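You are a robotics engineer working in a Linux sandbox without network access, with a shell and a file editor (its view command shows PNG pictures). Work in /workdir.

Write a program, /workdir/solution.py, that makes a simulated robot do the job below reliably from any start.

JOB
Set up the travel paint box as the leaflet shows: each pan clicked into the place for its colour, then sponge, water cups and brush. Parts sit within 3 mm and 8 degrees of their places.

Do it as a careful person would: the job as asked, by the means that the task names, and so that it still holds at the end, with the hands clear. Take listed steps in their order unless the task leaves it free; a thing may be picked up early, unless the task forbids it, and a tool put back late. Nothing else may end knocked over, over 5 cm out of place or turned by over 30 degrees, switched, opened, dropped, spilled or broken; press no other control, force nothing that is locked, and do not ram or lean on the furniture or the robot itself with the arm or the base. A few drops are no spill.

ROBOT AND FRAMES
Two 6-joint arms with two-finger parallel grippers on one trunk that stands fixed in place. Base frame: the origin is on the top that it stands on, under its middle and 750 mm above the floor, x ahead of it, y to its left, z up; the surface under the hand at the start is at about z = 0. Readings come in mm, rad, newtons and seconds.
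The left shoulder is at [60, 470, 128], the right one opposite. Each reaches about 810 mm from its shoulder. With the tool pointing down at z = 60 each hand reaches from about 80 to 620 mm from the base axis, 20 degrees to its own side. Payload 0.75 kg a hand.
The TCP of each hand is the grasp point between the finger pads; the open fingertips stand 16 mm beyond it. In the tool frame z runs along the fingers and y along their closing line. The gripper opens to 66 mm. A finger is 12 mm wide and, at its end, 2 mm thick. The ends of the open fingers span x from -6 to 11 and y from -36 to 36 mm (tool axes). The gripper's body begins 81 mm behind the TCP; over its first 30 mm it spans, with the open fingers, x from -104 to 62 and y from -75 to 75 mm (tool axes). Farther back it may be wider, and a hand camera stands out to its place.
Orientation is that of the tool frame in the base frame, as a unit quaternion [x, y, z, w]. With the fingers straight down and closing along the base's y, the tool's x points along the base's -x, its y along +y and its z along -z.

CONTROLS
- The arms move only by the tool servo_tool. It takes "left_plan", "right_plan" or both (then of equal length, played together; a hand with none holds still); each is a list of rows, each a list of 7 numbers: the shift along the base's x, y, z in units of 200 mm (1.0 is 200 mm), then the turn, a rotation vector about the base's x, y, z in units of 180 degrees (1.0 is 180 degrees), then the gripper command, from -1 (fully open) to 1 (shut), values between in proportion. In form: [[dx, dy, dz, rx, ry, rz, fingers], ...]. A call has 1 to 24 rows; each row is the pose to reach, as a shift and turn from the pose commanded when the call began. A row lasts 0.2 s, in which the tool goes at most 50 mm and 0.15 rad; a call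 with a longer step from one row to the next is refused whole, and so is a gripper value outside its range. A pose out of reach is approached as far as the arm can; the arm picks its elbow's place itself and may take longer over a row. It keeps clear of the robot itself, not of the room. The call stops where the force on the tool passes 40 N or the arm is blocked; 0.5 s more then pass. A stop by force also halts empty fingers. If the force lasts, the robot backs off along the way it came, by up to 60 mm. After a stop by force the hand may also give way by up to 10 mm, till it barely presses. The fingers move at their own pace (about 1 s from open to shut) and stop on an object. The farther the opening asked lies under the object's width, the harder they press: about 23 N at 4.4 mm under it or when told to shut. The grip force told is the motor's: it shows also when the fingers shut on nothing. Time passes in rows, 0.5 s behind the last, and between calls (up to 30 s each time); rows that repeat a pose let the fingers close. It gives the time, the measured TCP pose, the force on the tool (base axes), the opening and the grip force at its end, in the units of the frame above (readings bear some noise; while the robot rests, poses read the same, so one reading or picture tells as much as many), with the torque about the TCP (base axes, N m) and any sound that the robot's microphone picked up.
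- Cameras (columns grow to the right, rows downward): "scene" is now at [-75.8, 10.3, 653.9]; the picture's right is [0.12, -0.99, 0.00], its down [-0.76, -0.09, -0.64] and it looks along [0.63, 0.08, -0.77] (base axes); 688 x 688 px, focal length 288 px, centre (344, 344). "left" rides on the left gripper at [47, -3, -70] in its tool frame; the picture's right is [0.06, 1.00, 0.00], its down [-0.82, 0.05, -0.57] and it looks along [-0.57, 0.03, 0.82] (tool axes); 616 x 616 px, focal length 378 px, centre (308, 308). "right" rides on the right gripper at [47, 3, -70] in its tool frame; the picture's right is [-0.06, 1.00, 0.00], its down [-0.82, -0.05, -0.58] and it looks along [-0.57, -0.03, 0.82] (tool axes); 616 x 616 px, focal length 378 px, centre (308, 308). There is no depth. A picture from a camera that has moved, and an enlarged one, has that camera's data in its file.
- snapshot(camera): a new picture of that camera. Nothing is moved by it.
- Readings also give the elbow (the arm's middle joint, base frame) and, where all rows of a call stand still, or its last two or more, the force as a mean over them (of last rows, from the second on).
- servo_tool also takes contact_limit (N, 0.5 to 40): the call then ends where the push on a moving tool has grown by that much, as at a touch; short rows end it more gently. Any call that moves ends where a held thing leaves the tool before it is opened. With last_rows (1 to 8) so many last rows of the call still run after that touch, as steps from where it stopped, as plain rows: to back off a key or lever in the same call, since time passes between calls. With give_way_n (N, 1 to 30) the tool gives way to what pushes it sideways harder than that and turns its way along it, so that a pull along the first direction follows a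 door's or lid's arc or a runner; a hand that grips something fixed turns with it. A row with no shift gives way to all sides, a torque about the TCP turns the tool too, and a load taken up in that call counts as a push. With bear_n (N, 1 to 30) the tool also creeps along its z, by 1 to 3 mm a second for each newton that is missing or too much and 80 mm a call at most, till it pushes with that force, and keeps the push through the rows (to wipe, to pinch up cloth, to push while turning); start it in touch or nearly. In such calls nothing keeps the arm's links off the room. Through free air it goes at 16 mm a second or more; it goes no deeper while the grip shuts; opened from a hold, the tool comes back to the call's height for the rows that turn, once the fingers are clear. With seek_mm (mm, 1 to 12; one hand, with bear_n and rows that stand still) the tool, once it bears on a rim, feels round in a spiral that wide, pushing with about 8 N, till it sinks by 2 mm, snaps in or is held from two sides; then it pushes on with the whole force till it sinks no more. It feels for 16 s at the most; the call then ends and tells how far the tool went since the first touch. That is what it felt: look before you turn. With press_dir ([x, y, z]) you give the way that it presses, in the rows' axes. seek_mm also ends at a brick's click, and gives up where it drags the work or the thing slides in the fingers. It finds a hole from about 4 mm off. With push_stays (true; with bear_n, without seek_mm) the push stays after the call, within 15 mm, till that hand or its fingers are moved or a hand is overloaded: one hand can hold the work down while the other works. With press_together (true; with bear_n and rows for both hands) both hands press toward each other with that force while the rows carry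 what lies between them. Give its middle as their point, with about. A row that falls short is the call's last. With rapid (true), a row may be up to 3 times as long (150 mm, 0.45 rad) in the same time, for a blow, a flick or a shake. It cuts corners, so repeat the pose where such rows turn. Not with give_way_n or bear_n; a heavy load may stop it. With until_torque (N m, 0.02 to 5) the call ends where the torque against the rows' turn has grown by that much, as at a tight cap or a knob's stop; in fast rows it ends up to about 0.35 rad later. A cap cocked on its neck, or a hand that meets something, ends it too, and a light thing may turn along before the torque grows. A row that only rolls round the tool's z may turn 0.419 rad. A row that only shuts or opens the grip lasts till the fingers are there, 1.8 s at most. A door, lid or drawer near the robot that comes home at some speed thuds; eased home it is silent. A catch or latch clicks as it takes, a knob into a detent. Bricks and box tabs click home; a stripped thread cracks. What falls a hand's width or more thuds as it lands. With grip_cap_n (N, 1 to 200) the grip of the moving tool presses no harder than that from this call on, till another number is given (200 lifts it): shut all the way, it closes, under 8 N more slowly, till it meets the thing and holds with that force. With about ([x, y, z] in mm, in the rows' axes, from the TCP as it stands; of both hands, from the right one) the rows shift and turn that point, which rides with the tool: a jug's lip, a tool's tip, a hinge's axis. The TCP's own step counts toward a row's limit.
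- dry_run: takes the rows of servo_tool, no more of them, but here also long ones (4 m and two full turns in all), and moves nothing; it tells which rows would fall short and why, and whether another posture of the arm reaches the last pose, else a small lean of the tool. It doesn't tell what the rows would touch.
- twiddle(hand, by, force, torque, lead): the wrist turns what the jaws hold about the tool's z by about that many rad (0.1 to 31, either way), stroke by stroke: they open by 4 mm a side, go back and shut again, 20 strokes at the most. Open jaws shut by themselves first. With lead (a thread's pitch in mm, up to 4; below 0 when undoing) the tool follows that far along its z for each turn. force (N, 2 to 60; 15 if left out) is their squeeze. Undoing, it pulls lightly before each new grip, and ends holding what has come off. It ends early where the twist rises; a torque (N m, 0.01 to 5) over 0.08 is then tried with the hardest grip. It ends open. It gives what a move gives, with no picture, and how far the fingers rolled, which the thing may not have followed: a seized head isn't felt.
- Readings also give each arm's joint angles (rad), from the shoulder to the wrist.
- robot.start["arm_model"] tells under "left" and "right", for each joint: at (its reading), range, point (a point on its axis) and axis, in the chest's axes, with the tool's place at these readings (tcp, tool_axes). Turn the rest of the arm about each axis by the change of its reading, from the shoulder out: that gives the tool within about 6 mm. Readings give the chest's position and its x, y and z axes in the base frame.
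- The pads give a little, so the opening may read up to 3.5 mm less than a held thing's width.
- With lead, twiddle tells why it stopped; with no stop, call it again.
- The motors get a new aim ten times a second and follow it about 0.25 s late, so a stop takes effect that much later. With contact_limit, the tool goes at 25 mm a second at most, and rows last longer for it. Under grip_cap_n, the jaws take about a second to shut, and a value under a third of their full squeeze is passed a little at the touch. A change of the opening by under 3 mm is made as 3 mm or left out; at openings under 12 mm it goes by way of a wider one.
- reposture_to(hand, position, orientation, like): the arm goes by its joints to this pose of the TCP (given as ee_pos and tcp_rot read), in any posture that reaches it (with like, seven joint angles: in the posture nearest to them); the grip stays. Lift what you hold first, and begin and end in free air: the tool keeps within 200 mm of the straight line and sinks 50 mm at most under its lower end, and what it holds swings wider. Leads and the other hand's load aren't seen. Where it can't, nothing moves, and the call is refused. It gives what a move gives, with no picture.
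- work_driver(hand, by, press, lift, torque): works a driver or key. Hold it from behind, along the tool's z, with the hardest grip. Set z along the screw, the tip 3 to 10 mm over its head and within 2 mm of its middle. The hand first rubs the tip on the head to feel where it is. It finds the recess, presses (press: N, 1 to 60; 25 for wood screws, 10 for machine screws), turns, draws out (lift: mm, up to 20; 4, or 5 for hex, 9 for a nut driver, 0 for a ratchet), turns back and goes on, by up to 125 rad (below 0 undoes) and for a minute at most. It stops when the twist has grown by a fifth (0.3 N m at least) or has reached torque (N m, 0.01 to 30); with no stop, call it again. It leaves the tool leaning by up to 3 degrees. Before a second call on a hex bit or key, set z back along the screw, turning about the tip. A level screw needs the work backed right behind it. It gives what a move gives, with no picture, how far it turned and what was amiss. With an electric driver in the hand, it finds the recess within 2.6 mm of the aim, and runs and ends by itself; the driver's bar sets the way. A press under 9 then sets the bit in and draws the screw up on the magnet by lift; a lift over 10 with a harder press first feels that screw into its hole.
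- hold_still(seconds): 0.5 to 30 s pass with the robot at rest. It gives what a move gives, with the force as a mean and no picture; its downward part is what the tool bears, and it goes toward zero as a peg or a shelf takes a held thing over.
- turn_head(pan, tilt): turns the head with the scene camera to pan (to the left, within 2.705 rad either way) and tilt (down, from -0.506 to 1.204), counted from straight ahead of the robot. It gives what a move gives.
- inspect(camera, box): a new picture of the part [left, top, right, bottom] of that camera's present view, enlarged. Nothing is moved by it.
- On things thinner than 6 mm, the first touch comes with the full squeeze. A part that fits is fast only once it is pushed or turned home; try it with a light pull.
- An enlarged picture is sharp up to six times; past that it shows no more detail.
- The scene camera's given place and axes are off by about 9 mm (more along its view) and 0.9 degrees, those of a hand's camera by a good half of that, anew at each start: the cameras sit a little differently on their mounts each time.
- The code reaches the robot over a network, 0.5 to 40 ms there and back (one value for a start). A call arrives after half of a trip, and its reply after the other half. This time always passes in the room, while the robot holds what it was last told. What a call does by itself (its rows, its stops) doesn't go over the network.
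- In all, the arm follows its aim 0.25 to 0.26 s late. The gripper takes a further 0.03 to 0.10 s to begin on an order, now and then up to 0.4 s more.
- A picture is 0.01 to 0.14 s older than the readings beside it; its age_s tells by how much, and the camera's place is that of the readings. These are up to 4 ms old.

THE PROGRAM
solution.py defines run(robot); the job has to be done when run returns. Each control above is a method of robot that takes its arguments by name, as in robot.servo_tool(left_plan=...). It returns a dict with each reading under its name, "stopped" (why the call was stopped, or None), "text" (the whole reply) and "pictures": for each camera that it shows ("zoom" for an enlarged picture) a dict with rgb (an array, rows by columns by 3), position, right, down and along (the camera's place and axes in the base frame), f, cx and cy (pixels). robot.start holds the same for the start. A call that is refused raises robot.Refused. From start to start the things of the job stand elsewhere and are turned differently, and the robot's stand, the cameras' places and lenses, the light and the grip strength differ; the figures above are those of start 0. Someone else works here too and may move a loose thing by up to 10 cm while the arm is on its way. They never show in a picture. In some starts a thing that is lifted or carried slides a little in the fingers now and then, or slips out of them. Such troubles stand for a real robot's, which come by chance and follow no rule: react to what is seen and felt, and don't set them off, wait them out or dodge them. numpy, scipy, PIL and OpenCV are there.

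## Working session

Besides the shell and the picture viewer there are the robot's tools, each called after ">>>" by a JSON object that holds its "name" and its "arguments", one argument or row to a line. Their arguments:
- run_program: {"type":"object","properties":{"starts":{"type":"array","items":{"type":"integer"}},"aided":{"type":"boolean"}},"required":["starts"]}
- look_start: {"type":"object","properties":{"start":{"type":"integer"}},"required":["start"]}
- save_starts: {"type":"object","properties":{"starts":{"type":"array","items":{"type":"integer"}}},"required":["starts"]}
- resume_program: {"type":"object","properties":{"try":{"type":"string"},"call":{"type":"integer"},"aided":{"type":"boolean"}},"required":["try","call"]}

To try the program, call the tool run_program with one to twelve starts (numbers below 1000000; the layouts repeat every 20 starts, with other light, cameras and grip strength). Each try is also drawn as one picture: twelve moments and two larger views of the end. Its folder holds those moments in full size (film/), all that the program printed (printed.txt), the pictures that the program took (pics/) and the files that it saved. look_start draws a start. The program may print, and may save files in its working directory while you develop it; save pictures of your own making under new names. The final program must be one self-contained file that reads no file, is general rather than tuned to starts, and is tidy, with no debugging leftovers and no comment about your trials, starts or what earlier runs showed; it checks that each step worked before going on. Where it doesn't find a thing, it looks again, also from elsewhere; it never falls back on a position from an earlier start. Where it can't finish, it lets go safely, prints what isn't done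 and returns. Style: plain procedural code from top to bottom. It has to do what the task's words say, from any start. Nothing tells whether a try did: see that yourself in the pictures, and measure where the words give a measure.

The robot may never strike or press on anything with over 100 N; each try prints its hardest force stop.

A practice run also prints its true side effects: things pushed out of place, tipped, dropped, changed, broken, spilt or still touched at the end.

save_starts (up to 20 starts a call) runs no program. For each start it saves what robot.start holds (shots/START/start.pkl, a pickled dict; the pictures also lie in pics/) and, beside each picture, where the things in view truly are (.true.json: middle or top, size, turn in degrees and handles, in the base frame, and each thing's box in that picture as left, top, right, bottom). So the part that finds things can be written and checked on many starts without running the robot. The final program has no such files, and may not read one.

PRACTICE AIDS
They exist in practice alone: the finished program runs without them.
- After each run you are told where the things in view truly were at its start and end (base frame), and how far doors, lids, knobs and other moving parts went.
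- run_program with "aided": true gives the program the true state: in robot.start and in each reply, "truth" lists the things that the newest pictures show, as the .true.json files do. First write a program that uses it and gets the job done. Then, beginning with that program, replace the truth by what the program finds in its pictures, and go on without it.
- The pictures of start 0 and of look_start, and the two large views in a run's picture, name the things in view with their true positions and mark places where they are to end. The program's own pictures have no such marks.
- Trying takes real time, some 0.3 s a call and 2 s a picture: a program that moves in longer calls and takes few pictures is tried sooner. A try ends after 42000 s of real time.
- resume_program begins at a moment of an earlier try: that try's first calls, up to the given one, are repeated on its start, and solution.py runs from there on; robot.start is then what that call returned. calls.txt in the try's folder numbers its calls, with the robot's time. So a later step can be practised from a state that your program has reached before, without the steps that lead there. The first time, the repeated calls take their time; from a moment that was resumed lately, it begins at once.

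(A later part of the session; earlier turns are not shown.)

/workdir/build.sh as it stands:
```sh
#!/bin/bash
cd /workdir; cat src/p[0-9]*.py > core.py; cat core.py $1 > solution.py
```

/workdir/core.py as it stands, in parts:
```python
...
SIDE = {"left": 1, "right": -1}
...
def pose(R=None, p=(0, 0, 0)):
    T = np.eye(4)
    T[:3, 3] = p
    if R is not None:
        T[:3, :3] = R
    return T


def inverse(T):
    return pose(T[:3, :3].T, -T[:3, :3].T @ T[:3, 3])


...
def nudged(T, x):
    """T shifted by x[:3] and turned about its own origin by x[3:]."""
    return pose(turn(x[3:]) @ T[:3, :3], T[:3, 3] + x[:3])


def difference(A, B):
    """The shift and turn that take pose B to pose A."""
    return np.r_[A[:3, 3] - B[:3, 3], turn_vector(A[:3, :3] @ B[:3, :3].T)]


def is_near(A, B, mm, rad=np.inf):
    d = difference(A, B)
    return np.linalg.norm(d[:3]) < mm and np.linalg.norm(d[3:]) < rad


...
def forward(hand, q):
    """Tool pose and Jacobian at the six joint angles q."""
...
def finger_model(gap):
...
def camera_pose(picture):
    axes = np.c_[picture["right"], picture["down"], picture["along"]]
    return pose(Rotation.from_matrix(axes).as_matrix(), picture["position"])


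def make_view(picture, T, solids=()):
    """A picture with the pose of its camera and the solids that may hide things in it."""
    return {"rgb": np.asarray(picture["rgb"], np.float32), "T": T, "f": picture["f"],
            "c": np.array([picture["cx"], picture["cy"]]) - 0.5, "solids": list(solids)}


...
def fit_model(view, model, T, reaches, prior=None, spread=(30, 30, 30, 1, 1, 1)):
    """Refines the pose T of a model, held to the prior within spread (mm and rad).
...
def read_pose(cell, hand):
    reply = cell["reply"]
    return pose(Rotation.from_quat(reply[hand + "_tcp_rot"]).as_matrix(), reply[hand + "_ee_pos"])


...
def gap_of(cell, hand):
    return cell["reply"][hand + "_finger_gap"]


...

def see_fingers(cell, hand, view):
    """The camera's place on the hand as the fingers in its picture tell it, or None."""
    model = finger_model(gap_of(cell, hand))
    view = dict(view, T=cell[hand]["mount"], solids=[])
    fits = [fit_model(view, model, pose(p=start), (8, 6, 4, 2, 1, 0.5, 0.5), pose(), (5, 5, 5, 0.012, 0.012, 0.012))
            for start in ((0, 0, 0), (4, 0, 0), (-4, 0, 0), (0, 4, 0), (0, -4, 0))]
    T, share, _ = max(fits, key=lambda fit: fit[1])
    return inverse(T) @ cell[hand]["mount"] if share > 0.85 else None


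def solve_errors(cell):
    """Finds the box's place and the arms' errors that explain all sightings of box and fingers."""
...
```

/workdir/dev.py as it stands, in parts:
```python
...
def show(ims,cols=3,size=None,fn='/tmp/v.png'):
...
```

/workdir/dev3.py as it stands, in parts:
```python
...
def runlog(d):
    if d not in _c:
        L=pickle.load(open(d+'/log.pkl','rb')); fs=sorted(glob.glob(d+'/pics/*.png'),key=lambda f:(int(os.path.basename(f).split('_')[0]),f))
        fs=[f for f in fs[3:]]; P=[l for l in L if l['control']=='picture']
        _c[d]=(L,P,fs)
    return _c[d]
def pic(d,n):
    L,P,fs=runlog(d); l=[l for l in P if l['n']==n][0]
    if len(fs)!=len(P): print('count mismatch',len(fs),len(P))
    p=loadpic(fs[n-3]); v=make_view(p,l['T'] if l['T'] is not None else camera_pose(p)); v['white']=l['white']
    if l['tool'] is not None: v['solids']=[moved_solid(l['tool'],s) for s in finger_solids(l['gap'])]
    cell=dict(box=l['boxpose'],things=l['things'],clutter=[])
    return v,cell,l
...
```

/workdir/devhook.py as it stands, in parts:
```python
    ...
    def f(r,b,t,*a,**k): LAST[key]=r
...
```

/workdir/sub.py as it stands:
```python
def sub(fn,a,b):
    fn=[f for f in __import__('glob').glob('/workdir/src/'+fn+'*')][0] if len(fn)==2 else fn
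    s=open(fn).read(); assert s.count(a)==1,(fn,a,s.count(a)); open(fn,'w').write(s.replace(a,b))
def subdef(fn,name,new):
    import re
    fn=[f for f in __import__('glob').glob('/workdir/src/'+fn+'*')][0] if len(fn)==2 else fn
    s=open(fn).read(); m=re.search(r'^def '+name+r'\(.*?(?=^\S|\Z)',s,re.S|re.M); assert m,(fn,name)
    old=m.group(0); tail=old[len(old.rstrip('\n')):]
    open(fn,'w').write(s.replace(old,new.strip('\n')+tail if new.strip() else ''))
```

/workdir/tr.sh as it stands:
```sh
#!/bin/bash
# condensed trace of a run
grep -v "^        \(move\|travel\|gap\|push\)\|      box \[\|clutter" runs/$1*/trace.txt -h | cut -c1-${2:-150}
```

```bash
cd /workdir && ./tr.sh 029_start158 170 | awk '/plan brush/{f=1} f{print} /INSTALL brush/{exit}'; ./tr.sh 029_start161 170 | awk '/plan brush/{f=1} f{print}' | grep -v "seated? [a-z]* True"; grep -h "PAT\|seated? sponge" runs/029*/trace.txt | cut -c1-110
```

```text
 plan brush  cpu 0 call 507 t=1027
    look pic 143 brush moved [-1.5  3.1  0.5  1.2 -0.   0.2] at [ 465.3 -122.1   28.6] tilt 89 share 0.71 len 244 col 0.13
  PICK brush right w8 o15 tilt 11>10 final gap 8.1
    held pic 144 [ 1.6  0.1 -3.6  0.   0.2  0. ] share 0.84 len 165 gap 8.1
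    held pic 145 [-0.6  0.1 -1.6  0.   0.   0.1] share 0.72 len 168 gap 8.1
      stop at -1.5
      LETGO dz 0.0 F 0.3 gap 8.1 ff 10.5 | dz -0.4 F 4.0 gap 8.1 ff 10.4 | dz -1.7 F 0.0 gap 14.0 ff 0.0
      seated? brush False [-0.8 -3.  -0.1  0.1 -0.   0. ] share 0.78 len 241 col 0.14
    look pic 146 brush moved [ -0.2  -2.2   2.7   1.2 179.6  -0.2] at [292.1  89.3  30.5] tilt 90 share 0.71 len 244 col 0.14
      seated? brush False [-0.7 -3.4 -0.  -0.5  0.  -0.2] share 0.70 len 241 col 0.15
    look pic 147 brush moved [-0.2  0.2 -0.1 -0.4 -0.  -0.3] at [291.9  89.5  30.4] tilt 91 share 0.71 len 244 col 0.15
 plan brush  cpu 0 call 527 t=1064
      seated? brush False [-0.7 -3.4 -0.1  0.4 -0.   0. ] share 0.80 len 261 col 0.15
    look pic 148 brush moved [-0.1 -0.   0.1  1.  -0.   0.2] at [291.8  89.5  30.5] tilt 90 share 0.71 len 244 col 0.15
  PICK brush left w8 o15 tilt 0>0 final gap 7.8
    held pic 149 [ 0.4  0.  -1.9 -0.   0.6  0. ] share 0.84 len 197 gap 7.8
    held pic 150 [ 0.4  0.1 -1.7 -0.   0.5  0. ] share 0.81 len 198 gap 7.8
      stop at -1.5
      LETGO dz 0.0 F 4.6 gap 7.8 ff 15.6 | dz 0.0 F 0.3 gap 7.8 ff 15.3 | dz 0.1 F -0.3 gap 14.9 ff 0.0
      seated? brush True [ 0.4 -0.6  0.   0.8 -0.   0.1] share 0.77 len 266 col 0.17
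    look pic 151 brush SEATED
== INSTALL brush True cpu 2 real 1290
 plan brush  cpu 0 call 454 t=935
    look pic 135 brush moved [-2.5 -2.6 -3.1  0.6  0.   0.1] at [464.3 -75.2  25. ] tilt 90 share 0.63 len 228 col 0.17
  PICK brush right w8 o15 tilt 20>20 final gap 7.8
    held pic 136 [-1.4  0.  -0.7  0.  -0.6  0.1] share 0.75 len 131 gap 7.8
    held pic 137 [-1.4  0.1 -0.8  0.1 -0.5  0.2] share 0.73 len 129 gap 7.8
      stop at -1.5
      LETGO dz 0.0 F 6.6 gap 7.8 ff 15.3 | dz 1.7 F -0.9 gap 7.8 ff 14.5 | dz 2.0 F -0.1 gap 14.8 ff 0.1
      seated? brush False [ 0.3  1.8  0.   0.6  0.  -0. ] share 0.72 len 226 col 0.15
    look pic 138 brush moved [   0.5    1.5    0.5    1.7 -179.9   -1.9] at [289.5 142.5  29.3] tilt 89 share 0.63 len 228 col 0.15
      seated? brush False [ 0.5  1.7  0.  -0.4 -0.  -0.2] share 0.71 len 230 col 0.18
    look pic 139 brush moved [ 0.5  1.8  0.9 -1.7  0.4 -0.3] at [290.  144.3  30.2] tilt 91 share 0.63 len 228 col 0.18
 plan brush  cpu 0 call 474 t=974
    look pic 140 brush SEATED
  PICK brush FAILED
== INSTALL brush True cpu 2 real 1151
      seated? back cup True [-0.7  0.2  1.  -0.1  0.3 -0. ] share 0.93 len 169 col 0.09
      seated? front cup True [-0.3 -0.4  0.  -0.1  0.1 -0. ] share 0.92 len 169 col 0.07
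      seated? brush False [0.6 1.8 0.  1.  0.  0.6] share 0.78 len 303 col 0.22
== CHECK clicks 12 loose 0
      seated? sponge True [ 0.6  0.3  1.5  1.3 -0.8 -0.1] share 0.91 len 155 col 0.03
      seated? sponge True [ 0.7 -0.9 -0.3 -2.3  0.2  0.1] share 0.87 len 176 col 0.10
      seated? sponge True [-0.2 -0.3 -0.3 -2.2  0.4 -0.2] share 0.85 len 168 col 0.08
  PAT sponge True
      seated? sponge True [-0.3  0.1 -0.2 -2.6 -0.1 -0.3] share 0.87 len 181 col 0.08
      seated? sponge True [-0.2 -0.  -0.3 -3.  -0.  -0.3] share 0.86 len 181 col 0.09
      seated? sponge True [-0.   0.1 -0.4 -2.9 -0.1 -0.4] share 0.83 len 181 col 0.09
      seated? sponge True [-0.3  0.7 -0.2 -0.3 -0.6  0.3] share 0.95 len 173 col 0.08
      seated? sponge True [-0.1  0.7  0.4  1.7 -0.   0. ] share 0.89 len 171 col 0.18
      seated? sponge True [-0.   1.4  1.9 -3.2 -0.1 -0. ] share 0.87 len 241 col 0.09
  PAT sponge True
      seated? sponge True [-1.4 -0.1  2.1 -3.5  0.  -0.1] share 0.88 len 187 col 0.09
      seated? sponge True [-1.4 -0.1  2.1 -3.4  0.1  0. ] share 0.88 len 187 col 0.09
      seated? sponge True [-1.4 -0.   2.1 -3.3  0.2 -0.1] share 0.89 len 187 col 0.08
      seated? sponge True [ 0.1  0.4  0.8  0.6 -1.1 -0. ] share 0.94 len 175 col 0.07
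      seated? sponge True [ 0.1 -0.1  0.6 -1.7 -0.3  0. ] share 0.88 len 163 col 0.09
      seated? sponge True [-0.5  0.4  0.4 -1.6 -0.9  0.3] share 0.90 len 169 col 0.05
  PAT sponge True
      seated? sponge True [-1.2 -0.   1.3 -3.5 -0.  -0.1] share 0.79 len 179 col 0.06
      seated? sponge True [-1.2  0.   1.3 -4.1  0.1 -0.1] share 0.83 len 179 col 0.05
      seated? sponge True [-1.3  0.   1.2 -4.   0.2 -0. ] share 0.83 len 179 col 0.06
      seated? sponge True [ 0.7 -0.2  0.3  0.3 -0.7 -0.2] share 0.95 len 158 col 0.07
      seated? sponge True [ 0.6 -0.4  1.2 -1.1  1.4 -0.8] share 0.87 len 178 col 0.08
      seated? sponge True [-0.2  0.5  0.3  1.3 -0.4  0.1] share 0.89 len 166 col 0.10
  PAT sponge True
      seated? sponge True [-0.8  0.1  0.4 -3.2 -0.2 -0.3] share 0.87 len 181 col 0.09
      seated? sponge True [-1.1  0.2  1.3  2.  -0.  -0.1] share 0.91 len 179 col 0.08
      seated? sponge True [-1.7 -0.2  2.2  0.8  0.3 -0. ] share 0.91 len 259 col 0.08
      seated? sponge True [-0.1  0.5 -0.3  1.8  0.1 -0.1] share 0.88 len 167 col 0.13
      seated? sponge True [ 0.7 -0.7 -1.2  0.2 -0.4  0.1] share 0.93 len 159 col 0.05
      seated? sponge True [ 0.5 -1.   0.  -2.5  0.1 -0. ] share 0.86 len 168 col 0.10
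      seated? sponge True [-0.4  0.2 -0.2 -1.8 -0.7  0.3] share 0.88 len 168 col 0.05
  PAT sponge True
      seated? sponge True [-0.8  0.1  0.6 -2.9 -0.  -0.3] share 0.87 len 181 col 0.07
      seated? sponge True [-0.9 -0.   0.5 -3.1 -0.1 -0.3] share 0.86 len 181 col 0.06
      seated? sponge True [-1.1  0.2  1.   1.7  0.1 -0.1] share 0.89 len 176 col 0.05
      seated? sponge True [ 0.6 -0.7 -0.9  0.2 -0.6  0.1] share 0.95 len 175 col 0.05
      seated? sponge True [ 0.5 -0.7  0.6 -2.4 -0.1  0.1] share 0.89 len 160 col 0.14
      seated? sponge True [-0.3  0.4  0.4 -1.9 -0.9  0.2] share 0.90 len 170 col 0.12
  PAT sponge True
      seated? sponge True [-1.   0.2  1.1  1.9 -0.  -0.2] share 0.90 len 186 col 0.08
      seated? sponge True [-1.   0.2  1.2  2.  -0.  -0.2] share 0.90 len 179 col 0.10
      seated? sponge True [-1.2  0.   1.6  1.6 -0.  -0.2] share 0.91 len 193 col 0.10
      seated? sponge True [-0.3  0.2 -0.1 -0.2  0.2  0.1] share 0.95 len 174 col 0.06
      seated? sponge True [-0.2 -0.   0.7 -2.  -0.2  0.1] share 0.89 len 171 col 0.06
      seated? sponge True [-0.4  0.5  0.6 -1.8 -0.   0.1] share 0.91 len 167 col 0.14
  PAT sponge True
      seated? sponge True [-0.9  0.1  0.4 -3.1 -0.2 -0.3] share 0.89 len 181 col 0.05
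      seated? sponge True [-0.7  0.1  0.4 -2.9 -0.2 -0.3] share 0.89 len 181 col 0.06
      seated? sponge True [-0.8  0.1  0.4 -2.7 -0.1 -0.3] share 0.88 len 183 col 0.06
      seated? sponge True [ 0.1 -0.8 -0.2 -0.3  0.5  0.1] share 0.95 len 171 col 0.05
      seated? sponge True [-0.1 -0.5  1.2 -2.4 -1.   0.5] share 0.94 len 170 col 0.07
      seated? sponge True [-0.7  1.2  1.4  2.9  0.3  0.2] share 0.80 len 246 col 0.10
  PAT sponge True
      seated? sponge True [-0.9 -0.   0.3 -3.2 -0.3 -0. ] share 0.90 len 181 col 0.07
      seated? sponge True [-1.  -0.1  0.4 -3.3 -0.1 -0.2] share 0.88 len 183 col 0.07
      seated? sponge True [-0.8  0.   0.3 -3.2 -0.1 -0.3] share 0.89 len 183 col 0.07
      seated? sponge True [-0.3 -0.1  1.8  0.5 -0.7 -0.1] share 0.95 len 174 col 0.09
      seated? sponge True [ 0.3 -0.6  0.8 -2.1  0.9 -0.4] share 0.88 len 179 col 0.07
      seated? sponge True [-0.5  0.3  0.8 -2.4  0.7 -0.1] share 0.88 len 171 col 0.13
  PAT sponge True
      seated? sponge True [-1.3  0.1  0.9  2.6 -0.1 -0. ] share 0.90 len 184 col 0.07
      seated? sponge True [-0.7 -0.1  0.2 -3.2 -0.2 -0.1] share 0.90 len 184 col 0.07
      seated? sponge True [-0.9 -0.1  0.2 -3.2 -0.1 -0.1] share 0.89 len 184 col 0.07
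      seated? sponge True [ 0.6 -0.5 -0.4  0.1 -0.6 -0. ] share 0.95 len 174 col 0.06
      seated? sponge True [ 0.6 -0.4  1.1 -1.8  0.2 -0.1] share 0.89 len 163 col 0.07
      seated? sponge True [ 0.4 -0.3  0.8 -2.3 -0.   0.1] share 0.91 len 163 col 0.08
  PAT sponge True
      seated? sponge True [ 0.3 -0.5 -0.1 -3.5 -0.4 -0.2] share 0.89 len 181 col 0.09
      seated? sponge True [ 0.4 -0.6  0.1 -3.5 -0.4 -0.2] share 0.88 len 181 col 0.08
      seated? sponge True [ 0.7 -0.4 -0.5 -3.7 -0.4 -0.2] share 0.89 len 179 col 0.08
      seated? sponge True [ 0.1  0.1  1.8  0.6 -0.5  0. ] share 0.95 len 178 col 0.09
      seated? sponge True [ 0.4 -0.4  1.  -1.3 -0.  -0. ] share 0.90 len 146 col 0.09
      seated? sponge True [-0.6  0.8  0.8 -1.3  0.1 -0. ] share 0.90 len 159 col 0.09
  PAT sponge True
      seated? sponge True [-0.9  0.1  0.5 -2.5 -0.1 -0.3] share 0.90 len 181 col 0.09
      seated? sponge True [-0.9  0.1  0.5 -2.6  0.1 -0.2] share 0.89 len 179 col 0.10
      seated? sponge True [-1.1  0.3  1.   2.   0.3 -0.1] share 0.88 len 197 col 0.10
```

```bash
cd /workdir && cat > t_cal.py <<'EOF'
import pickle,sys,numpy as np
from core import *
np.set_printoptions(linewidth=200,suppress=True,precision=1)
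cell=pickle.load(open('runs/%s/cell.pkl'%sys.argv[1],'rb'))
solve_errors(cell)
print(cell['box'][:3,3],cell['box_guess'][:3,3])
for hand,q,load,box,fingers in cell['sightings']:
    e=cell[hand]['errors']; camera=nudged(cell[hand]['mount'],e[12:])
    seen=forward(hand,q+e[:6]+e[6:12]*load)[0]@camera@box
    k=[1,1,1,57.3,57.3,57.3]
    print(hand,np.round(q,1),'box',difference(seen,cell['box'])*k,'fing',None if fingers is None else difference(camera@inverse(fingers)@pose(p=(4,0,12)),pose(p=(4,0,12)))*k)
for h in SIDE: print(h,cell[h]['errors']*np.r_[[57]*6,[1000]*6,1,1,1,57,57,57])
EOF
python t_cal.py 029_start160; grep -h "^calibrate" runs/029*/trace.txt runs/026*/trace.txt | sed 's/white.*//' | cut -c11-200
```

```text
[301.1  89.2  18. ] [290.6  99.4  18. ]
left [ 1.5  0.3  1.4 -0.6  1.5 -2.7] box [-0.   0.2  0.1 -0.1 -0.1 -0.1] fing [ 0.  -0.  -0.1  0.2 -0.1  0. ]
left [ 0.9  0.5  1.   0.1  1.7 -2.7] box [-0.3  0.1  0.  -0.1  0.  -0. ] fing [ 0.  -0.  -0.1  0.2 -0.1  0. ]
left [ 0.8 -0.1  2.2  0.4  0.6 -2.5] box [-0.2  0.1 -0.1 -0.1  0.  -0. ] fing [ 0.   0.  -0.2  0.3 -0.1  0. ]
left [ 1.3  0.8  0.6 -0.5  2.1 -1.8] box [ 0.1  0.3  0.4 -0.2 -0.1 -0.1] fing [ 0.  -0.  -0.1  0.2 -0.1  0. ]
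left [ 1.2 -0.3  2.4 -0.8  0.4 -0.9] box [ 0.7 -0.6  0.  -0.2 -0.   0. ] fing [ 0.   0.  -0.2  0.3 -0.1  0. ]
left [0.4 0.3 1.6 0.7 1.6 0.1] box [-0.1 -0.1 -0.4 -0.  -0.1  0.1] fing [ 0.  -0.  -0.1  0.2 -0.1  0. ]
left [ 1.1  0.2  1.4 -0.   1.6  0.7] box [-0.  -0.1 -0.4 -0.2 -0.2 -0.1] fing [-0.   0.  -0.1  0.3 -0.1  0. ]
left [0.7 0.8 0.6 0.5 2.  1.9] box [-0.5 -0.1  0.1 -0.   0.4  0.1] fing [-0.  -0.  -0.1  0.3 -0.1  0. ]
left [ 0.9 -0.2  2.2  0.3  0.6  2.4] box [ 0.4  0.1 -0.7 -0.  -0.2  0.1] fing [-0.   0.  -0.1  0.3 -0.1  0. ]
right [ 1.5  0.2  1.6 -0.6  0.9 -2.7] box [ 1.1  0.3 -2.3  0.5 -0.2 -0.4] fing None
right [ 1.4  0.7  0.8 -0.5  1.5 -2.6] box [-0.3  0.1 -1.6  0.2 -0.1 -0. ] fing [ 0.8  0.6 -0.8 -0.5  0.4  0.3]
right [ 0.9  0.6  1.   0.3  1.3 -2.5] box [-2.8  3.   0.9 -0.2 -0.7 -0.1] fing None
right [ 1.1  0.3  1.4  0.   1.  -1.8] box [-0.7  3.3  0.3 -0.1 -0.3 -0.1] fing [ 0.8  0.6 -0.8 -0.4  0.4  0.3]
right [ 1.2  0.8  0.5 -0.   1.8  0.6] box [ 2.4 -0.8  0.8  0.3  0.   0.2] fing [ 0.8  0.6 -0.9 -0.4  0.3  0.3]
right [0.9 0.6 1.2 0.6 1.2 0.8] box [-0.9 -0.2 -0.8  0.3 -0.5  0.2] fing None
right [1.2 0.5 1.4 0.  0.7 2.3] box [ 0.2 -0.7  0.1  0.8 -0.5 -0. ] fing [-2.2 -2.6  7.4 -0.4  0.2 -1.3]
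right [ 1.4  0.7  0.9 -0.4  1.3  2.5] box [ 0.7 -2.5 -0.6  0.6 -0.1  0.1] fing [ 0.8  0.6 -0.8 -0.5  0.4  0.3]
left [ 0.2  0.3 -0.3 -0.1 -2.5  0.   0.  -0.7  0.1  3.7  2.8 -0.   5.1  2.1 -4.   0.5  0.1 -0.6]
right [ 1.  -2.   0.5 -2.4 -3.   7.3 -0.   1.   1.7 27.   2.4  0.   8.   2.1 -2.9 -0.3  0.3 -1.4]
left True 9 [-0.3 -0.1 -0.  -0.1 -0.1  1.4  0.  -0.3  0.8  6.3  2.2 -0.  -3.  -2.2  4.6 -0.2 -0.  -0.5] box [293.8  92.2  18.    0.    0.    0.4] 
right True 18 [-1.2 -0.9  0.6  2.7  0.5  4.3  0.   0.4  0.7  7.3  1.6 -0.  -1.5 -5.5  9.7  0.2  0.1 -0.2] box [290.8  91.   18.    0.    0.   -0.2] 
left True 9 [ 1.9  0.1 -0.6 -3.4  0.  -0.5  0.  -0.1  0.5  6.7  1.6 -0.  -0.9 -1.9  5.8  0.2 -0.1 -0.2] box [286.8  -9.8  18.    0.    0.   -0.7] 
right True 18 [-0.4 -0.4 -0.2  3.4 -3.1 -1.  -0.   0.2  0.1  5.1  1.1 -0.  -0.4  5.5 -7.2  0.2  0.4 -0.2] box [299.6  -2.4  18.    0.    0.    0.6] 
left True 9 [ 0.4 -0.2 -0.6  0.4 -1.2  2.1  0.   0.1  0.4  6.   1.2 -0.  -3.7 -1.3  3.1  0.2  0.6  0.3] box [293.7 -11.2  18.    0.    0.   -0.2] 
right True 18 [ 0.1  0.3 -0.8 -1.9  1.7  2.6  0.  -0.1  1.6  5.8  2.   0.   2.5  0.1  2.7 -0.4  0.8 -0.1] box [291.8 -12.   18.    0.    0.   -0.4] 
left True 9 [-1.5 -0.3  0.5  1.7 -1.4  2.9 -0.  -0.5  0.5  4.6  2.4  0.   5.4 -4.3 -9.2 -0.   0.8 -0. ] box [299.7  93.2  18.    0.    0.    0.9] 
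right True 18 [ -1.7  -1.2   0.7   5.   -1.1  -3.8   0.    1.   -0.8   8.9   0.6   0.    6.7   3.7 -10.5  -0.4   0.3  -0.4] box [297.4  93.5  18.    0.    0.    0.3] 
left True 9 [-0.6 -0.3  0.   2.6  1.2 -1.8  0.  -0.3 -0.5  4.1  2.5 -0.  -0.3  2.5  2.2 -0.6 -0.  -0.3] box [287.5  87.8  18.    0.    0.    0.1] 
right True 18 [ 0.9 -0.4  0.2 -1.9 -0.4 -0.2  0.   0.4  0.2  8.4  0.9  0.   1.9  2.6 -5.   0.3  0.1 -0.1] box [290.3  90.2  18.    0.    0.    0.4] 
left True 9 [-1.2 -0.4  0.4  1.7 -0.6 -2.6  0.  -0.4  0.   4.8  2.   0.  -6.7  4.   5.5 -0.  -0.3 -0. ] box [297.2  92.2  18.    0.    0.    0.8] 
right True 18 [-0.2 -0.5 -0.3  0.2  1.1 -1.5 -0.   0.5  0.5  9.4  1.1  0.  -4.5 -2.6 -4.2  0.3 -0.3  0. ] box [291.7  89.5  18.    0.    0.   -0.1] 
left True 9 [ 1.3  0.8 -1.1 -4.4  1.3  2.5  0.  -0.9  0.3  5.9  0.9 -0.  -4.5 -5.6  9.8  0.5  0.2 -0.7] box [293.5  93.7  18.    0.    0.    0.5] 
right True 18 [  1.3   0.4  -0.1  -2.6  -0.6   3.1  -0.   -0.5  -0.3   5.5   1.2  -0.    6.7  -0.5 -11.4  -0.    0.4   0.3] box [290.9  91.3  18.    0.    0.    0.2] 
left True 9 [-0.2  0.3 -0.2 -0.1 -2.5  0.  -0.  -0.7  0.1  3.9  2.8 -0.   5.1  2.1 -4.   0.5  0.1 -0.6] box [303.6  90.9  18.    0.    0.    0.4] 
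right True 17 [ 1.  -2.   0.5 -2.4 -3.   7.3  0.   1.   1.7 27.   2.4  0.   8.   2.1 -2.9 -0.3  0.3 -1.4] box [301.1  89.2  18.    0.    0.    0.1] 
left True 9 [ 0.9  0.6 -0.7 -3.   1.7 -1.7 -0.  -0.8  1.1  4.9  2.8 -0.  -3.5 -5.2 10.4  0.3 -0.4 -0.2] box [288.4 142.1  18.    0.    0.   -0. ] 
right False 12 [ 3.1  1.2 -0.7 -7.9  0.9 -1.2  0.  -0.1  0.4 -0.8  0.3 -0.  -1.9 -3.2  9.4  0.1  0.   0.3] box [285.4 139.4  18.    0.    0.   -0.5] 
right True 21 [ 2.5  1.  -2.2 -7.5  0.4 -2.9 -0.  -0.1  7.4 -1.2  2.4 -0.  -2.3 -3.4  9.1  0.   0.4  0.3] box [289.1 139.7  18.    0.    0.    0.6] 
left True 9 [ 0.2  0.2 -0.2 -0.4  0.9  3.2  0.  -0.3  0.3  3.5  3.8  0.  -3.5 -1.7  1.3  0.6 -0.  -0.2] box [289.1  90.3  18.    0.    0.   -0.2] 
right True 18 [ 0.  -0.3 -0.1  0.9 -0.7 -4.4  0.   0.2  0.9  6.6  1.7 -0.   6.   1.1  1.6  0.2 -0.3  0.1] box [292.2  92.6  18.    0.    0.    0.2] 
left True 9 [ 1.3  0.4 -0.5 -3.2 -0.2 -2.3 -0.  -0.8  0.7  8.4  3.7  0.  -8.3 -0.3 -0.5  0.1  0.   0. ] box [291.4  92.3  18.    0.    0.   -0.2] 
right True 18 [-0.4  0.3  0.4 -0.5  2.6 -0.1 -0.  -0.5 -0.3  6.5  1.2 -0.  -3.8  3.3 -3.4  0.1  0.4 -0.1] box [288.5  90.   18.    0.    0.   -0.6] 
left True 9 [ 0.  -0.1 -0.4  2.6  1.3 -2.   0.  -0.3  0.7  3.4  2.9 -0.   6.4 -4.6 -6.4 -0.3  0.4  0. ] box [283.   85.   18.    0.    0.   -0.6] 
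right True 18 [ 0.9 -0.4  0.2 -2.  -0.3 -0.1  0.   0.4 -0.3  8.   0.4 -0.  -0.2  2.5 -0.6 -0.4  0.3  0.4] box [290.7  90.   18.    0.    0.    0.4] 
left True 9 [ 0.4  0.2 -0.4 -3.2 -0.2 -2.6  0.  -0.5  0.6  8.6  2.5  0.   8.5 -0.5 -8.2  0.3  0.1  0.4] box [296.8  96.3  18.    0.    0.    0.6] 
right True 18 [ -0.4   0.1   0.3  -0.5   2.6   0.    0.   -0.2   0.2   7.7   1.6   0.    0.9   4.  -10.9   0.3  -0.6   0.3] box [288.5  90.3  18.    0.    0.   -0.6] 
left True 9 [ 1.   0.2 -0.4 -3.5  0.1 -0.3  0.  -0.2 -0.   6.   1.4  0.  -2.5 -0.2  1.3  0.5 -0.1 -0. ] box [294.5  -6.1  18.    0.    0.    0.4] 
right True 18 [-0.4 -0.6 -0.3  3.4 -3.1 -1.  -0.   0.6  1.1  7.3  1.6 -0.   4.   1.8 -6.6  0.3 -0.2  0.3] box [299.1  -2.7  18.    0.    0.    0.8] 
left True 9 [-0.5 -0.2  0.2  1.7 -1.3  3.   0.  -0.6  1.6  4.   3.5 -0.  -0.4  1.4 -5.7 -0.5  0.3 -0.3] box [293.7  89.   18.    0.    0.   -0. ] 
right True 18 [-1.7 -1.4  0.8  5.  -1.2 -3.7  0.   1.1 -0.2  9.6 -0.   0.  -3.2 -2.1 -8.3 -0.2 -0.2 -0.3] box [297.2  92.9  18.    0.    0.    0.2] 
left True 9 [ 0.8 -0.4  0.2  0.5 -1.4  1.  -0.  -0.1 -0.1  7.1  2.5  0.   9.2 -3.6 -4.3  0.2  0.  -0.2] box [288.9 -13.4  18.    0.    0.   -0.7] 
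right True 18 [ 0.1  0.  -0.3 -1.8  1.3  3.2  0.  -0.1  0.6  4.7  2.1  0.   0.9  0.3  3.8 -0.3  0.2  0.5] box [292.3 -11.8  18.    0.    0.   -0.4] 
left True 9 [-1.1 -0.  -0.1  2.7  1.2 -2.1  0.  -0.7 -0.2  3.8  2.1  0.   6.8 -5.1  2.2  0.1  0.1  0.1] box [290.7  89.3  18.    0.    0.    0.5] 
right True 18 [ 0.9 -0.5  0.1 -2.  -0.5 -0.1 -0.   0.4  1.1  7.9  1.5  0.   1.1  3.5  4.8  0.  -0.1  0.2] box [290.3  89.9  18.    0.    0.    0.3] 
left True 9 [-0.4 -0.4  0.2  1.6 -0.6 -2.6  0.  -0.5  0.4  5.7  2.3 -0.   1.1  3.1  1.2 -0.6  0.1  0. ] box [292.5  89.   18.    0.    0.    0.1] 
right True 18 [-0.3 -0.5 -0.5  0.2  1.1 -1.5 -0.   0.5  1.3  8.7  1.4  0.   1.1  1.7  2.6  0.3  0.3  0.1] box [292.1  89.7  18.    0.    0.   -0.2] 
left True 9 [ 1.9  0.7 -1.  -4.4  1.3  2.6  0.  -0.8  0.5  5.9  2.6  0.   1.9  1.8 -0.7  0.1  0.1 -0.2] box [289.7  91.6  18.    0.    0.   -0.1] 
right True 18 [ 1.2  0.3 -0.6 -2.6 -0.6  2.8 -0.  -0.1  1.1  2.9  2.7 -0.   7.8  0.8  1.7 -0.   0.2  0.1] box [291.3  91.7  18.    0.    0.    0.3] 
left True 9 [ 0.5  0.4 -0.3 -0.1 -2.4  0.1 -0.  -0.7 -0.1  3.8  2.6  0.  -0.   4.9  2.8 -0.3 -0.2 -0.1] box [299.2  87.7  18.    0.    0.   -0.2] 
right True 18 [ 1.  -0.4 -0.2 -2.5 -3.   6.   0.   0.5  0.7  9.9  0.9 -0.   2.2  3.5 -1.5 -0.2 -0.  -0.1] box [302.3  90.5  18.    0.    0.    0.1] 
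left True 9 [-0.4  0.6 -0.7 -3.   1.6 -1.9  0.  -0.6  1.   2.6  2.3 -0.  -1.9 -0.1  3.7  0.1 -0.   0. ] box [295.6 147.   18.    0.    0.    1.1] 
right False 12 [ 1.6  1.1 -0.6 -6.5 -0.8 -4.3  0.   0.7 -1.1 -0.9  1.4  0.  -2.6 -0.   0.9  0.5 -0.2 -0.1] box [295.5 145.3  18.    0.    0.    1.3] 
right True 21 [ 2.6  2.  -1.  -7.5  0.5 -2.6 -0.  -1.6  0.9  1.4  4.7  0.  -2.7 -0.3  0.7  0.3 -0.1 -0.1] box [288.9 139.9  18.    0.    0.    0.4] 
left True 9 [ 0.1  0.3 -0.1 -0.4  0.9  3.2  0.  -0.6 -0.   3.1  3.  -0.   3.8 -1.1 -8.4 -0.1  0.3 -0.3] box [289.8  90.9  18.    0.    0.   -0. ] 
right True 18 [-0.  -0.4 -0.1  0.9 -0.7 -4.4  0.   0.3  0.6  6.6  1.5 -0.   4.5  4.  -1.4 -0.5 -0.5  0.5] box [292.3  92.7  18.    0.    0.    0.3] 
left True 9 [ 0.9  0.3 -0.4 -3.2 -0.2 -2.6  0.  -0.6 -0.   7.3  2.7  0.   6.9 -0.1 -5.1  0.4 -0.2 -0.3] box [294.   94.   18.    0.    0.    0.1] 
right True 18 [-0.4  0.4  0.4 -0.5  2.7 -0.1 -0.  -0.7 -0.6  6.   0.8 -0.   0.2  3.5 -3.8 -0.4 -0.1 -0. ] box [288.9  90.2  18.    0.    0.   -0.6] 
```

```bash
cd /workdir && cat src/p3_vision.py | sed -n 1,135p; cat dev3.py | head -40
```

```text
# ---------------------------------------------------------------- fitting models to pictures

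def camera_pose(picture):
    axes = np.c_[picture["right"], picture["down"], picture["along"]]
    return pose(Rotation.from_matrix(axes).as_matrix(), picture["position"])


def make_view(picture, T, solids=()):
    """A picture with the pose of its camera and the solids that may hide things in it."""
    return {"rgb": np.asarray(picture["rgb"], np.float32), "T": T, "f": picture["f"],
            "c": np.array([picture["cx"], picture["cy"]]) - 0.5, "solids": list(solids)}


def behind(view, solids):
    return dict(view, solids=view["solids"] + solids)


def project(view, X):
    local = (X - view["T"][:3, 3]) @ view["T"][:3, :3]
    return local[..., :2] / np.maximum(local[..., 2:], 1) * view["f"] + view["c"]


def rays(view, u):
    flat = (np.asarray(u, float) - view["c"]) / view["f"]
    return np.concatenate([flat, np.ones_like(flat[..., :1])], -1) @ view["T"][:3, :3].T


def on_level(view, u, z):
    """Where the rays through the pixels u meet the height z."""
    eye, ray = view["T"][:3, 3], rays(view, u)
    return eye + ray * (z - eye[2]) / np.minimum(ray[..., 2:], -1e-3)


def sample(image, u, blank=0):
    flat = np.clip(u, -9999, 9999).reshape(len(u), -1, 2).astype(np.float32)
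    values = cv2.remap(image, flat[..., 0], flat[..., 1], cv2.INTER_LINEAR, borderValue=(blank,) * 3)
    return values.reshape(u.shape[:-1] + image.shape[2:])


def in_sight(view, X, margin=3):
    u = project(view, X)
    seen = ((u > margin) & (u < np.array(view["rgb"].shape[1::-1]) - 1 - margin)).all(1)
    for planes in view["solids"]:
        seen &= ~hides(planes, view["T"][:3, 3], X)
    return seen


def facing(model, eyes):
    """Which edge pieces show from the eyes (given in the model's frame)."""
    to_eye = unit(eyes[..., None, :] - model[:, :3])
    a, b = (to_eye * model[:, 9:12]).sum(-1), (to_eye * model[:, 12:15]).sum(-1)
    return np.where(model[:, 15] == OUTLINE, a * b < 0, np.minimum(a, b) > 0.22)


def match_edges(view, model, T, reach):
    """Seeks each visible edge piece of the model within reach (mm) across itself.

    Gives the pieces' places, the planes through the eye in which the picture shows them,
    how strongly it shows them (0 to 1), and their lengths as seen."""
    eye = view["T"][:3, 3]
    model = model[facing(model, apply(inverse(T), eye))]
    model = model[in_sight(view, apply(T, model[:, :3]))]
    X = apply(T, model[:, :3])
    if len(X) < 6:
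        return X[:0], X[:0], np.zeros(0), np.zeros(0)
    u = project(view, X)
    scale = view["f"] / ((X - eye) @ view["T"][:3, 2])
    along = project(view, X + model[:, 3:6] @ T[:3, :3].T) - u
    across = unit(along[:, ::-1] * (1, -1))
    to_bright = ((project(view, X + model[:, 6:9] @ T[:3, :3].T) - u) * across).sum(1)
    across[to_bright < 0] *= -1
    pixel = 1 / np.median(scale)
    step = max(min(0.5 * pixel, 0.2), reach / 14)
    edge_blur, rib_blur = max(0.8 * pixel, 0.12 * reach) / step, max(0.8, pixel) / step
    is_rib = model[:, 15] == RIB
    n = int(reach / step + 3 * (rib_blur if is_rib.any() else edge_blur)) + 2
    offsets = np.arange(-n, n + 1) * step
    grid = (u[:, None, None] + (across * scale[:, None])[:, None, None] * offsets[:, None, None]
            + along[:, None, None] * np.linspace(-0.4, 0.4, 5)[:, None])
    profile = sample(view["rgb"], grid, np.nan).mean(2)
    level = gaussian_filter1d(profile, 2 * edge_blur, axis=1, truncate=2, mode="nearest")
    level = np.nanmean(np.nan_to_num(level[:, n - 1:n + 2], nan=99), axis=(1, 2))[:, None] + 20
    slope = gaussian_filter1d(profile, edge_blur, order=1, axis=1, truncate=3) * (2.5 * edge_blur)
    signed = np.abs(model[:, 6:9]).any(1)[:, None]
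    response = np.where(signed, (slope.mean(2) + slope.max(2)) / 2, np.sqrt((slope ** 2).mean(2)) * 1.2)
    thin = max(0.25, 0.9 * pixel) / step
    for sort, blur, gain in ((RIB, rib_blur, -4), (GROOVE, thin, 12), (CREASE, 1.5 * thin, -10)):
        chosen = model[:, 15] == sort
        if chosen.any():
            ridge = gain * blur ** 2 * gaussian_filter1d(profile[chosen].mean(2), blur, order=2, axis=1, truncate=3.5)
            response[chosen] = np.maximum(ridge, 1.5 * response[chosen]) if sort == CREASE else ridge
    response = np.nan_to_num(response / level)
    low, mid, high = response[:, :-2], response[:, 1:-1], response[:, 2:]
    offsets = offsets[1:-1]
    strength = np.clip(mid, 0, None) ** 2 / (mid ** 2 + 0.08 ** 2)
    strength *= (mid >= low) & (mid > high) & (np.abs(offsets) <= reach)
    best = np.arange(len(u)), np.argmax(strength * (1 + 0.3 * np.tanh(mid)) / (1 + (offsets / reach) ** 2), 1)
    low, mid, high = low[best], mid[best], high[best]
    shift = offsets[best[1]] + step * np.clip((low - high) / (2 * (low - 2 * mid + high) - 1e-9), -1, 1)
    found = u + across * (shift * scale)[:, None]
    planes = unit(np.cross(rays(view, found), rays(view, found + along)))
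    return X, planes, strength[best], np.linalg.norm(along, axis=1) / scale


def fit_model(view, model, T, reaches, prior=None, spread=(30, 30, 30, 1, 1, 1)):
    """Refines the pose T of a model, held to the prior within spread (mm and rad).

    Gives the pose, the share of the visible edge length that fits, and that length."""
    eye, prior, spread = view["T"][:3, 3], T if prior is None else prior, np.array(spread, float)
    pixel = np.linalg.norm(T[:3, 3] - eye) / view["f"]
    for reach in reaches:
        reach = max(reach, 1.5 * pixel)
        X, planes, strength, length = match_edges(view, model, T, reach)
        if len(X) == 0:
            return T, 0.0, 0.0
        local = apply(inverse(T), X)
        for noise in (reach / 2, reach / 3, reach / 5):
            X = apply(T, local)
            miss = ((X - eye) * planes).sum(1)
            J = np.c_[planes, np.cross(X - T[:3, 3], planes)]
            weight = strength * length / (noise ** 2 + miss ** 2) / 6
            H = (J.T * weight) @ J + np.diag(spread ** -2)
            T = nudged(T, -np.linalg.solve(H, J.T @ (weight * miss) + difference(T, prior) / spread ** 2))
    miss = ((apply(T, local) - eye) * planes).sum(1)
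    fits = strength * np.exp(-0.5 * (miss / max(0.3, 0.6 * pixel)) ** 2)
    return T, (fits * length).sum() / length.sum(), length.sum()


def edge_maps(view, centre, cell, half):
    """Edge strength round centre on a coarse grid: 16 signed and 8 unsigned directions."""
    eye = view["T"][:3, 3]
    far, z = np.linalg.norm(centre - eye), unit(centre - eye)
    x = unit(np.cross(view["T"][:3, 1], z))
from dev2 import *
np.set_printoptions(linewidth=200,suppress=True,precision=2)
_c={}
def runlog(d):
    if d not in _c:
        L=pickle.load(open(d+'/log.pkl','rb')); fs=sorted(glob.glob(d+'/pics/*.png'),key=lambda f:(int(os.path.basename(f).split('_')[0]),f))
        fs=[f for f in fs[3:]]; P=[l for l in L if l['control']=='picture']
        _c[d]=(L,P,fs)
    return _c[d]
def pic(d,n):
    L,P,fs=runlog(d); l=[l for l in P if l['n']==n][0]
    if len(fs)!=len(P): print('count mismatch',len(fs),len(P))
    p=loadpic(fs[n-3]); v=make_view(p,l['T'] if l['T'] is not None else camera_pose(p)); v['white']=l['white']
    if l['tool'] is not None: v['solids']=[moved_solid(l['tool'],s) for s in finger_solids(l['gap'])]
    cell=dict(box=l['boxpose'],things=l['things'],clutter=[])
    return v,cell,l
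def headview(d,last):
    L,P,fs=runlog(d); by={l['n']:l for l in P}; ns=[last]
    while ns[0]-1 in by and by[ns[0]-1]['camera']=='scene' and by[ns[0]-1]['box'] is not None and tuple(by[ns[0]-1]['box'][1::-1])<tuple(by[ns[0]]['box'][1::-1]): ns.insert(0,ns[0]-1)
    v,cell,l=pic(d,ns[0]); ys=sorted({by[n]['box'][1] for n in ns})
    v['rgb']=np.vstack([np.hstack([pic(d,n)[0]['rgb'] for n in ns if by[n]['box'][1]==y]) for y in ys])
    return v,pic(d,last)[1],ns
def bareview(d):
    L,P,fs=runlog(d); first=[l['n'] for l in P if l['camera']!='scene'][0]; v=headview(d,first-1)[0]
    c=pickle.load(open(d+'/cell.pkl','rb')); v['T']=c['head']['T']; v['white']=c['head']['white']; return v
def thing(cell,name): return [t for t in cell['things'] if t['name']==name][0]
def D(A,B): return difference(A,B)*[1,1,1,57.3,57.3,57.3]
if __name__=='__main__':
    import sys
    d=glob.glob('runs/'+sys.argv[1]+'*')[0]
    show([np.uint8(pic(d,int(n))[0]['rgb']) for n in sys.argv[2:]],3,None if len(sys.argv)<6 else 500)
```

```bash
cd /workdir && cat > t_fing.py <<'EOF'
import sys,pickle,glob,itertools
from dev3 import *
k=np.array([1,1,1,57.3,57.3,57.3])
def cands(view,mount0,starts):
    model=finger_model(66.0); view=dict(view,T=mount0,solids=[])
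    return [fit_model(view,model,pose(p=s),(8,6,4,2,1,.5,.5),pose(),(5,5,5,.012,.012,.012)) for s in starts]
if __name__=='__main__':
    d=glob.glob('runs/'+sys.argv[1]+'*')[0]; hand=sys.argv[2]
    cell=pickle.load(open(d+'/cell.pkl','rb')); L,P,fs=runlog(d)
    ns=[l['n'] for l in P if l['camera']==hand][:9]
    starts=[(x,y,z) for x in(-6,0,6) for y in (-6,0,6) for z in (-8,0,8)]
    for n in ns:
        v,c,l=pic(d,n); F=sorted(cands(v,cell[hand]['mount'],starts),key=lambda f:-f[1])
        seen=[]
        for T,s,ln in F:
            if not any(is_near(T,S,1.0) for S,_ in seen): seen.append((T,s))
        print(n,l['gap'],' | '.join('%s %.2f'%(np.round(difference(T,pose())*k,1),s) for T,s in seen[:3]))
    show([np.uint8(pic(d,n)[0]['rgb']) for n in ns[:6]],3,400)
EOF
export OMP_NUM_THREADS=1 OPENBLAS_NUM_THREADS=1; python t_fing.py 029_start160 right
```

```text
23 66.0 [-10.5  -6.6  10.   -0.2  -0.1   0.1] 0.99 | [-7.5 -3.4  1.8 -0.1  0.1  1.7] 0.84 | [-4.6 -2.1 -2.2 -0.1 -0.2  0.2] 0.51
24 66.0 [-10.5  -6.6  10.1  -0.1  -0.1   0.1] 0.98 | [-7.5 -3.4  1.8 -0.2  0.1  1.7] 0.86 | [-5.8 -9.3 -2.   0.  -0.1 -1.8] 0.83
25 66.0 [-10.5  -6.6  10.   -0.1  -0.1   0.1] 0.91 | [-7.5 -3.3  1.8 -0.1 -0.1  1.8] 0.78 | [-2.  -6.3  0.4 -0.1 -0.1  0.1] 0.37
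26 66.0 [-10.5  -6.6  10.1  -0.1  -0.1   0.1] 0.98 | [-7.5 -3.4  1.9 -0.1  0.1  1.7] 0.86 | [-3.5 -6.3 -8.8 -0.2 -0.  -0.3] 0.82
27 66.0 [-10.5  -6.6  10.1  -0.1  -0.1   0.1] 0.98 | [-7.5 -3.3  1.8 -0.1  0.1  1.7] 0.87 | [-3.4 -6.3 -8.9 -0.2 -0.1 -0.3] 0.84
28 66.0 [-10.5  -6.6  10.1  -0.1  -0.2   0.1] 0.97 | [-6.  -9.2 -1.5  0.2  0.2 -1.5] 0.73 | [-7.6 -3.5  2.1 -0.4  0.2  1.5] 0.72
29 66.0 [-10.5  -6.6  10.1  -0.1  -0.1   0.1] 0.98 | [-7.5 -3.4  1.9 -0.2  0.1  1.7] 0.83 | [ -0.4   1.2 -10.9   0.1  -0.1   0.1] 0.49
30 66.0 [-10.5  -6.6  10.   -0.1  -0.1   0.1] 0.99 | [-7.5 -3.3  1.7 -0.2 -0.   1.7] 0.87 | [-2.7 -0.7 -6.  -0.  -0.3 -0. ] 0.49
31 66.0 [-10.5  -6.6  10.1  -0.2  -0.1   0.1] 0.98 | [-7.5 -3.4  1.9 -0.1  0.1  1.7] 0.85 | [-4.  -1.6 -3.5 -0.1 -0.2  0.2] 0.53
```

```bash
cd /workdir && cat > t_fing2.py <<'EOF'
import time
from t_fing import *
dense=[(x,y,z) for x in(-14,-7,0,7,14) for y in (-14,-7,0,7,14) for z in (-18,-9,0,9,18)]
sets={'old':[(0,0,0),(4,0,0),(-4,0,0),(0,4,0),(0,-4,0)],'g27':[(x,y,z) for x in(-7,0,7) for y in (-7,0,7) for z in (-9,0,9)]}
bad={k_:0 for k_ in sets}; offs=[]; t0=time.process_time(); n=0
for f in sorted(glob.glob('shots/*/start.pkl'),key=lambda s:int(s.split('/')[1])):
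    s=pickle.load(open(f,'rb')); cell={'reply':s}
    for h in SIDE:
        m0=inverse(read_pose(cell,h))@camera_pose(s['pictures'][h]); v=make_view(s['pictures'][h],m0)
        F=cands(v,m0,dense); n+=len(F); T,sh,_=max(F,key=lambda f:f[1]); offs.append(T[:3,3])
        second=max([f[1] for f in F if not is_near(f[0],T,2.5)]+[0])
        hits={'g27':sum(is_near(f[0],T,1.0) for f,st in zip(F,dense) if st in sets['g27']),'old':sum(is_near(f[0],T,1.0) for f in cands(v,m0,sets['old']))}
        for k_ in sets: bad[k_]+=hits[k_]==0
        if hits['old']==0 or hits['g27']<4 or sh<.9 or sh-second<.06: print(f.split('/')[1],h,T[:3,3].round(1),'share %.2f second %.2f'%(sh,second),hits,flush=True)
print(bad,len(offs),np.std(offs,0),np.abs(offs).max(0),(time.process_time()-t0)/n)
EOF
export OMP_NUM_THREADS=1 OPENBLAS_NUM_THREADS=1; timeout 570 python t_fing2.py
```

```text
14 right [-5.5 -7.9 14.8] share 0.98 second 0.85 {'g27': np.int64(1), 'old': np.int64(0)}
154 left [ 12.5   1.1 -10.2] share 0.98 second 0.64 {'g27': np.int64(3), 'old': np.int64(1)}
1004 right [-7.9  0.8 13.7] share 0.89 second 0.80 {'g27': np.int64(2), 'old': np.int64(1)}
1005 left [-8.3  2.7 12.6] share 0.98 second 0.84 {'g27': np.int64(2), 'old': np.int64(0)}
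1008 right [-10.5   4.4   9.4] share 0.98 second 0.87 {'g27': np.int64(4), 'old': np.int64(0)}
2014 right [-4.6 -6.8  8.1] share 0.98 second 0.85 {'g27': np.int64(5), 'old': np.int64(0)}
2094 right [  2.    3.2 -16.5] share 0.97 second 0.74 {'g27': np.int64(1), 'old': np.int64(1)}
{'old': np.int64(4), 'g27': np.int64(0)} 122 [3.95 3.14 5.63] [12.52  9.36 16.54] 0.010304850046229509
```

```bash
cd /workdir && python - <<'EOF'
from sub import *
subdef('p5','see_fingers','''
def see_fingers(cell, hand, view):
    """The camera's place on the hand as the fingers in its picture tell it, or None."""
    model, given = finger_model(gap_of(cell, hand)), cell[hand]["mount"]
    view = dict(view, T=given, solids=[])
    starts = [given[:3, :3] @ (x, y, z) for x in (-6, 0, 6) for y in (-6, 0, 6) for z in range(-18, 19, 6)]
    fits = [fit_model(view, model, pose(p=start), (8, 6, 4, 2, 1, 0.5, 0.5), pose(), (5, 5, 5, 0.012, 0.012, 0.012))
            for start in starts]
    T, share, _ = max(fits, key=lambda fit: fit[1])
    return inverse(T) @ given if share > 0.85 else None
''')
EOF
./build.sh devhook.py; awk 'length>120' core.py
cat > t_fing3.py <<'EOF'
from t_fing import *
for f in sorted(glob.glob('shots/*/start.pkl'),key=lambda s:int(s.split('/')[1])):
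    s=pickle.load(open(f,'rb')); cell={'reply':s}
    for h in SIDE:
        m0=inverse(read_pose(cell,h))@camera_pose(s['pictures'][h]); v=make_view(s['pictures'][h],m0)
        F=cands(v,m0,[m0[:3,:3]@(x,y,z) for x in(-6,0,6) for y in (-6,0,6) for z in range(-18,19,6)]); T,sh,_=max(F,key=lambda f:f[1])
        hits=sum(is_near(f[0],T,1.0) for f in F)
        if hits<9 or sh<.92: print(f.split('/')[1],h,T[:3,3].round(1),'share %.2f'%sh,hits,flush=True)
EOF
export OMP_NUM_THREADS=1 OPENBLAS_NUM_THREADS=1; timeout 570 python t_fing3.py
```

```text
14 right [-5.5 -7.9 14.8] share 0.98 4
154 right [ 2.9  3.  -1.8] share 0.92 40
1004 right [-7.9  0.8 13.7] share 0.89 10
2094 right [  2.    3.2 -16.5] share 0.97 7
```

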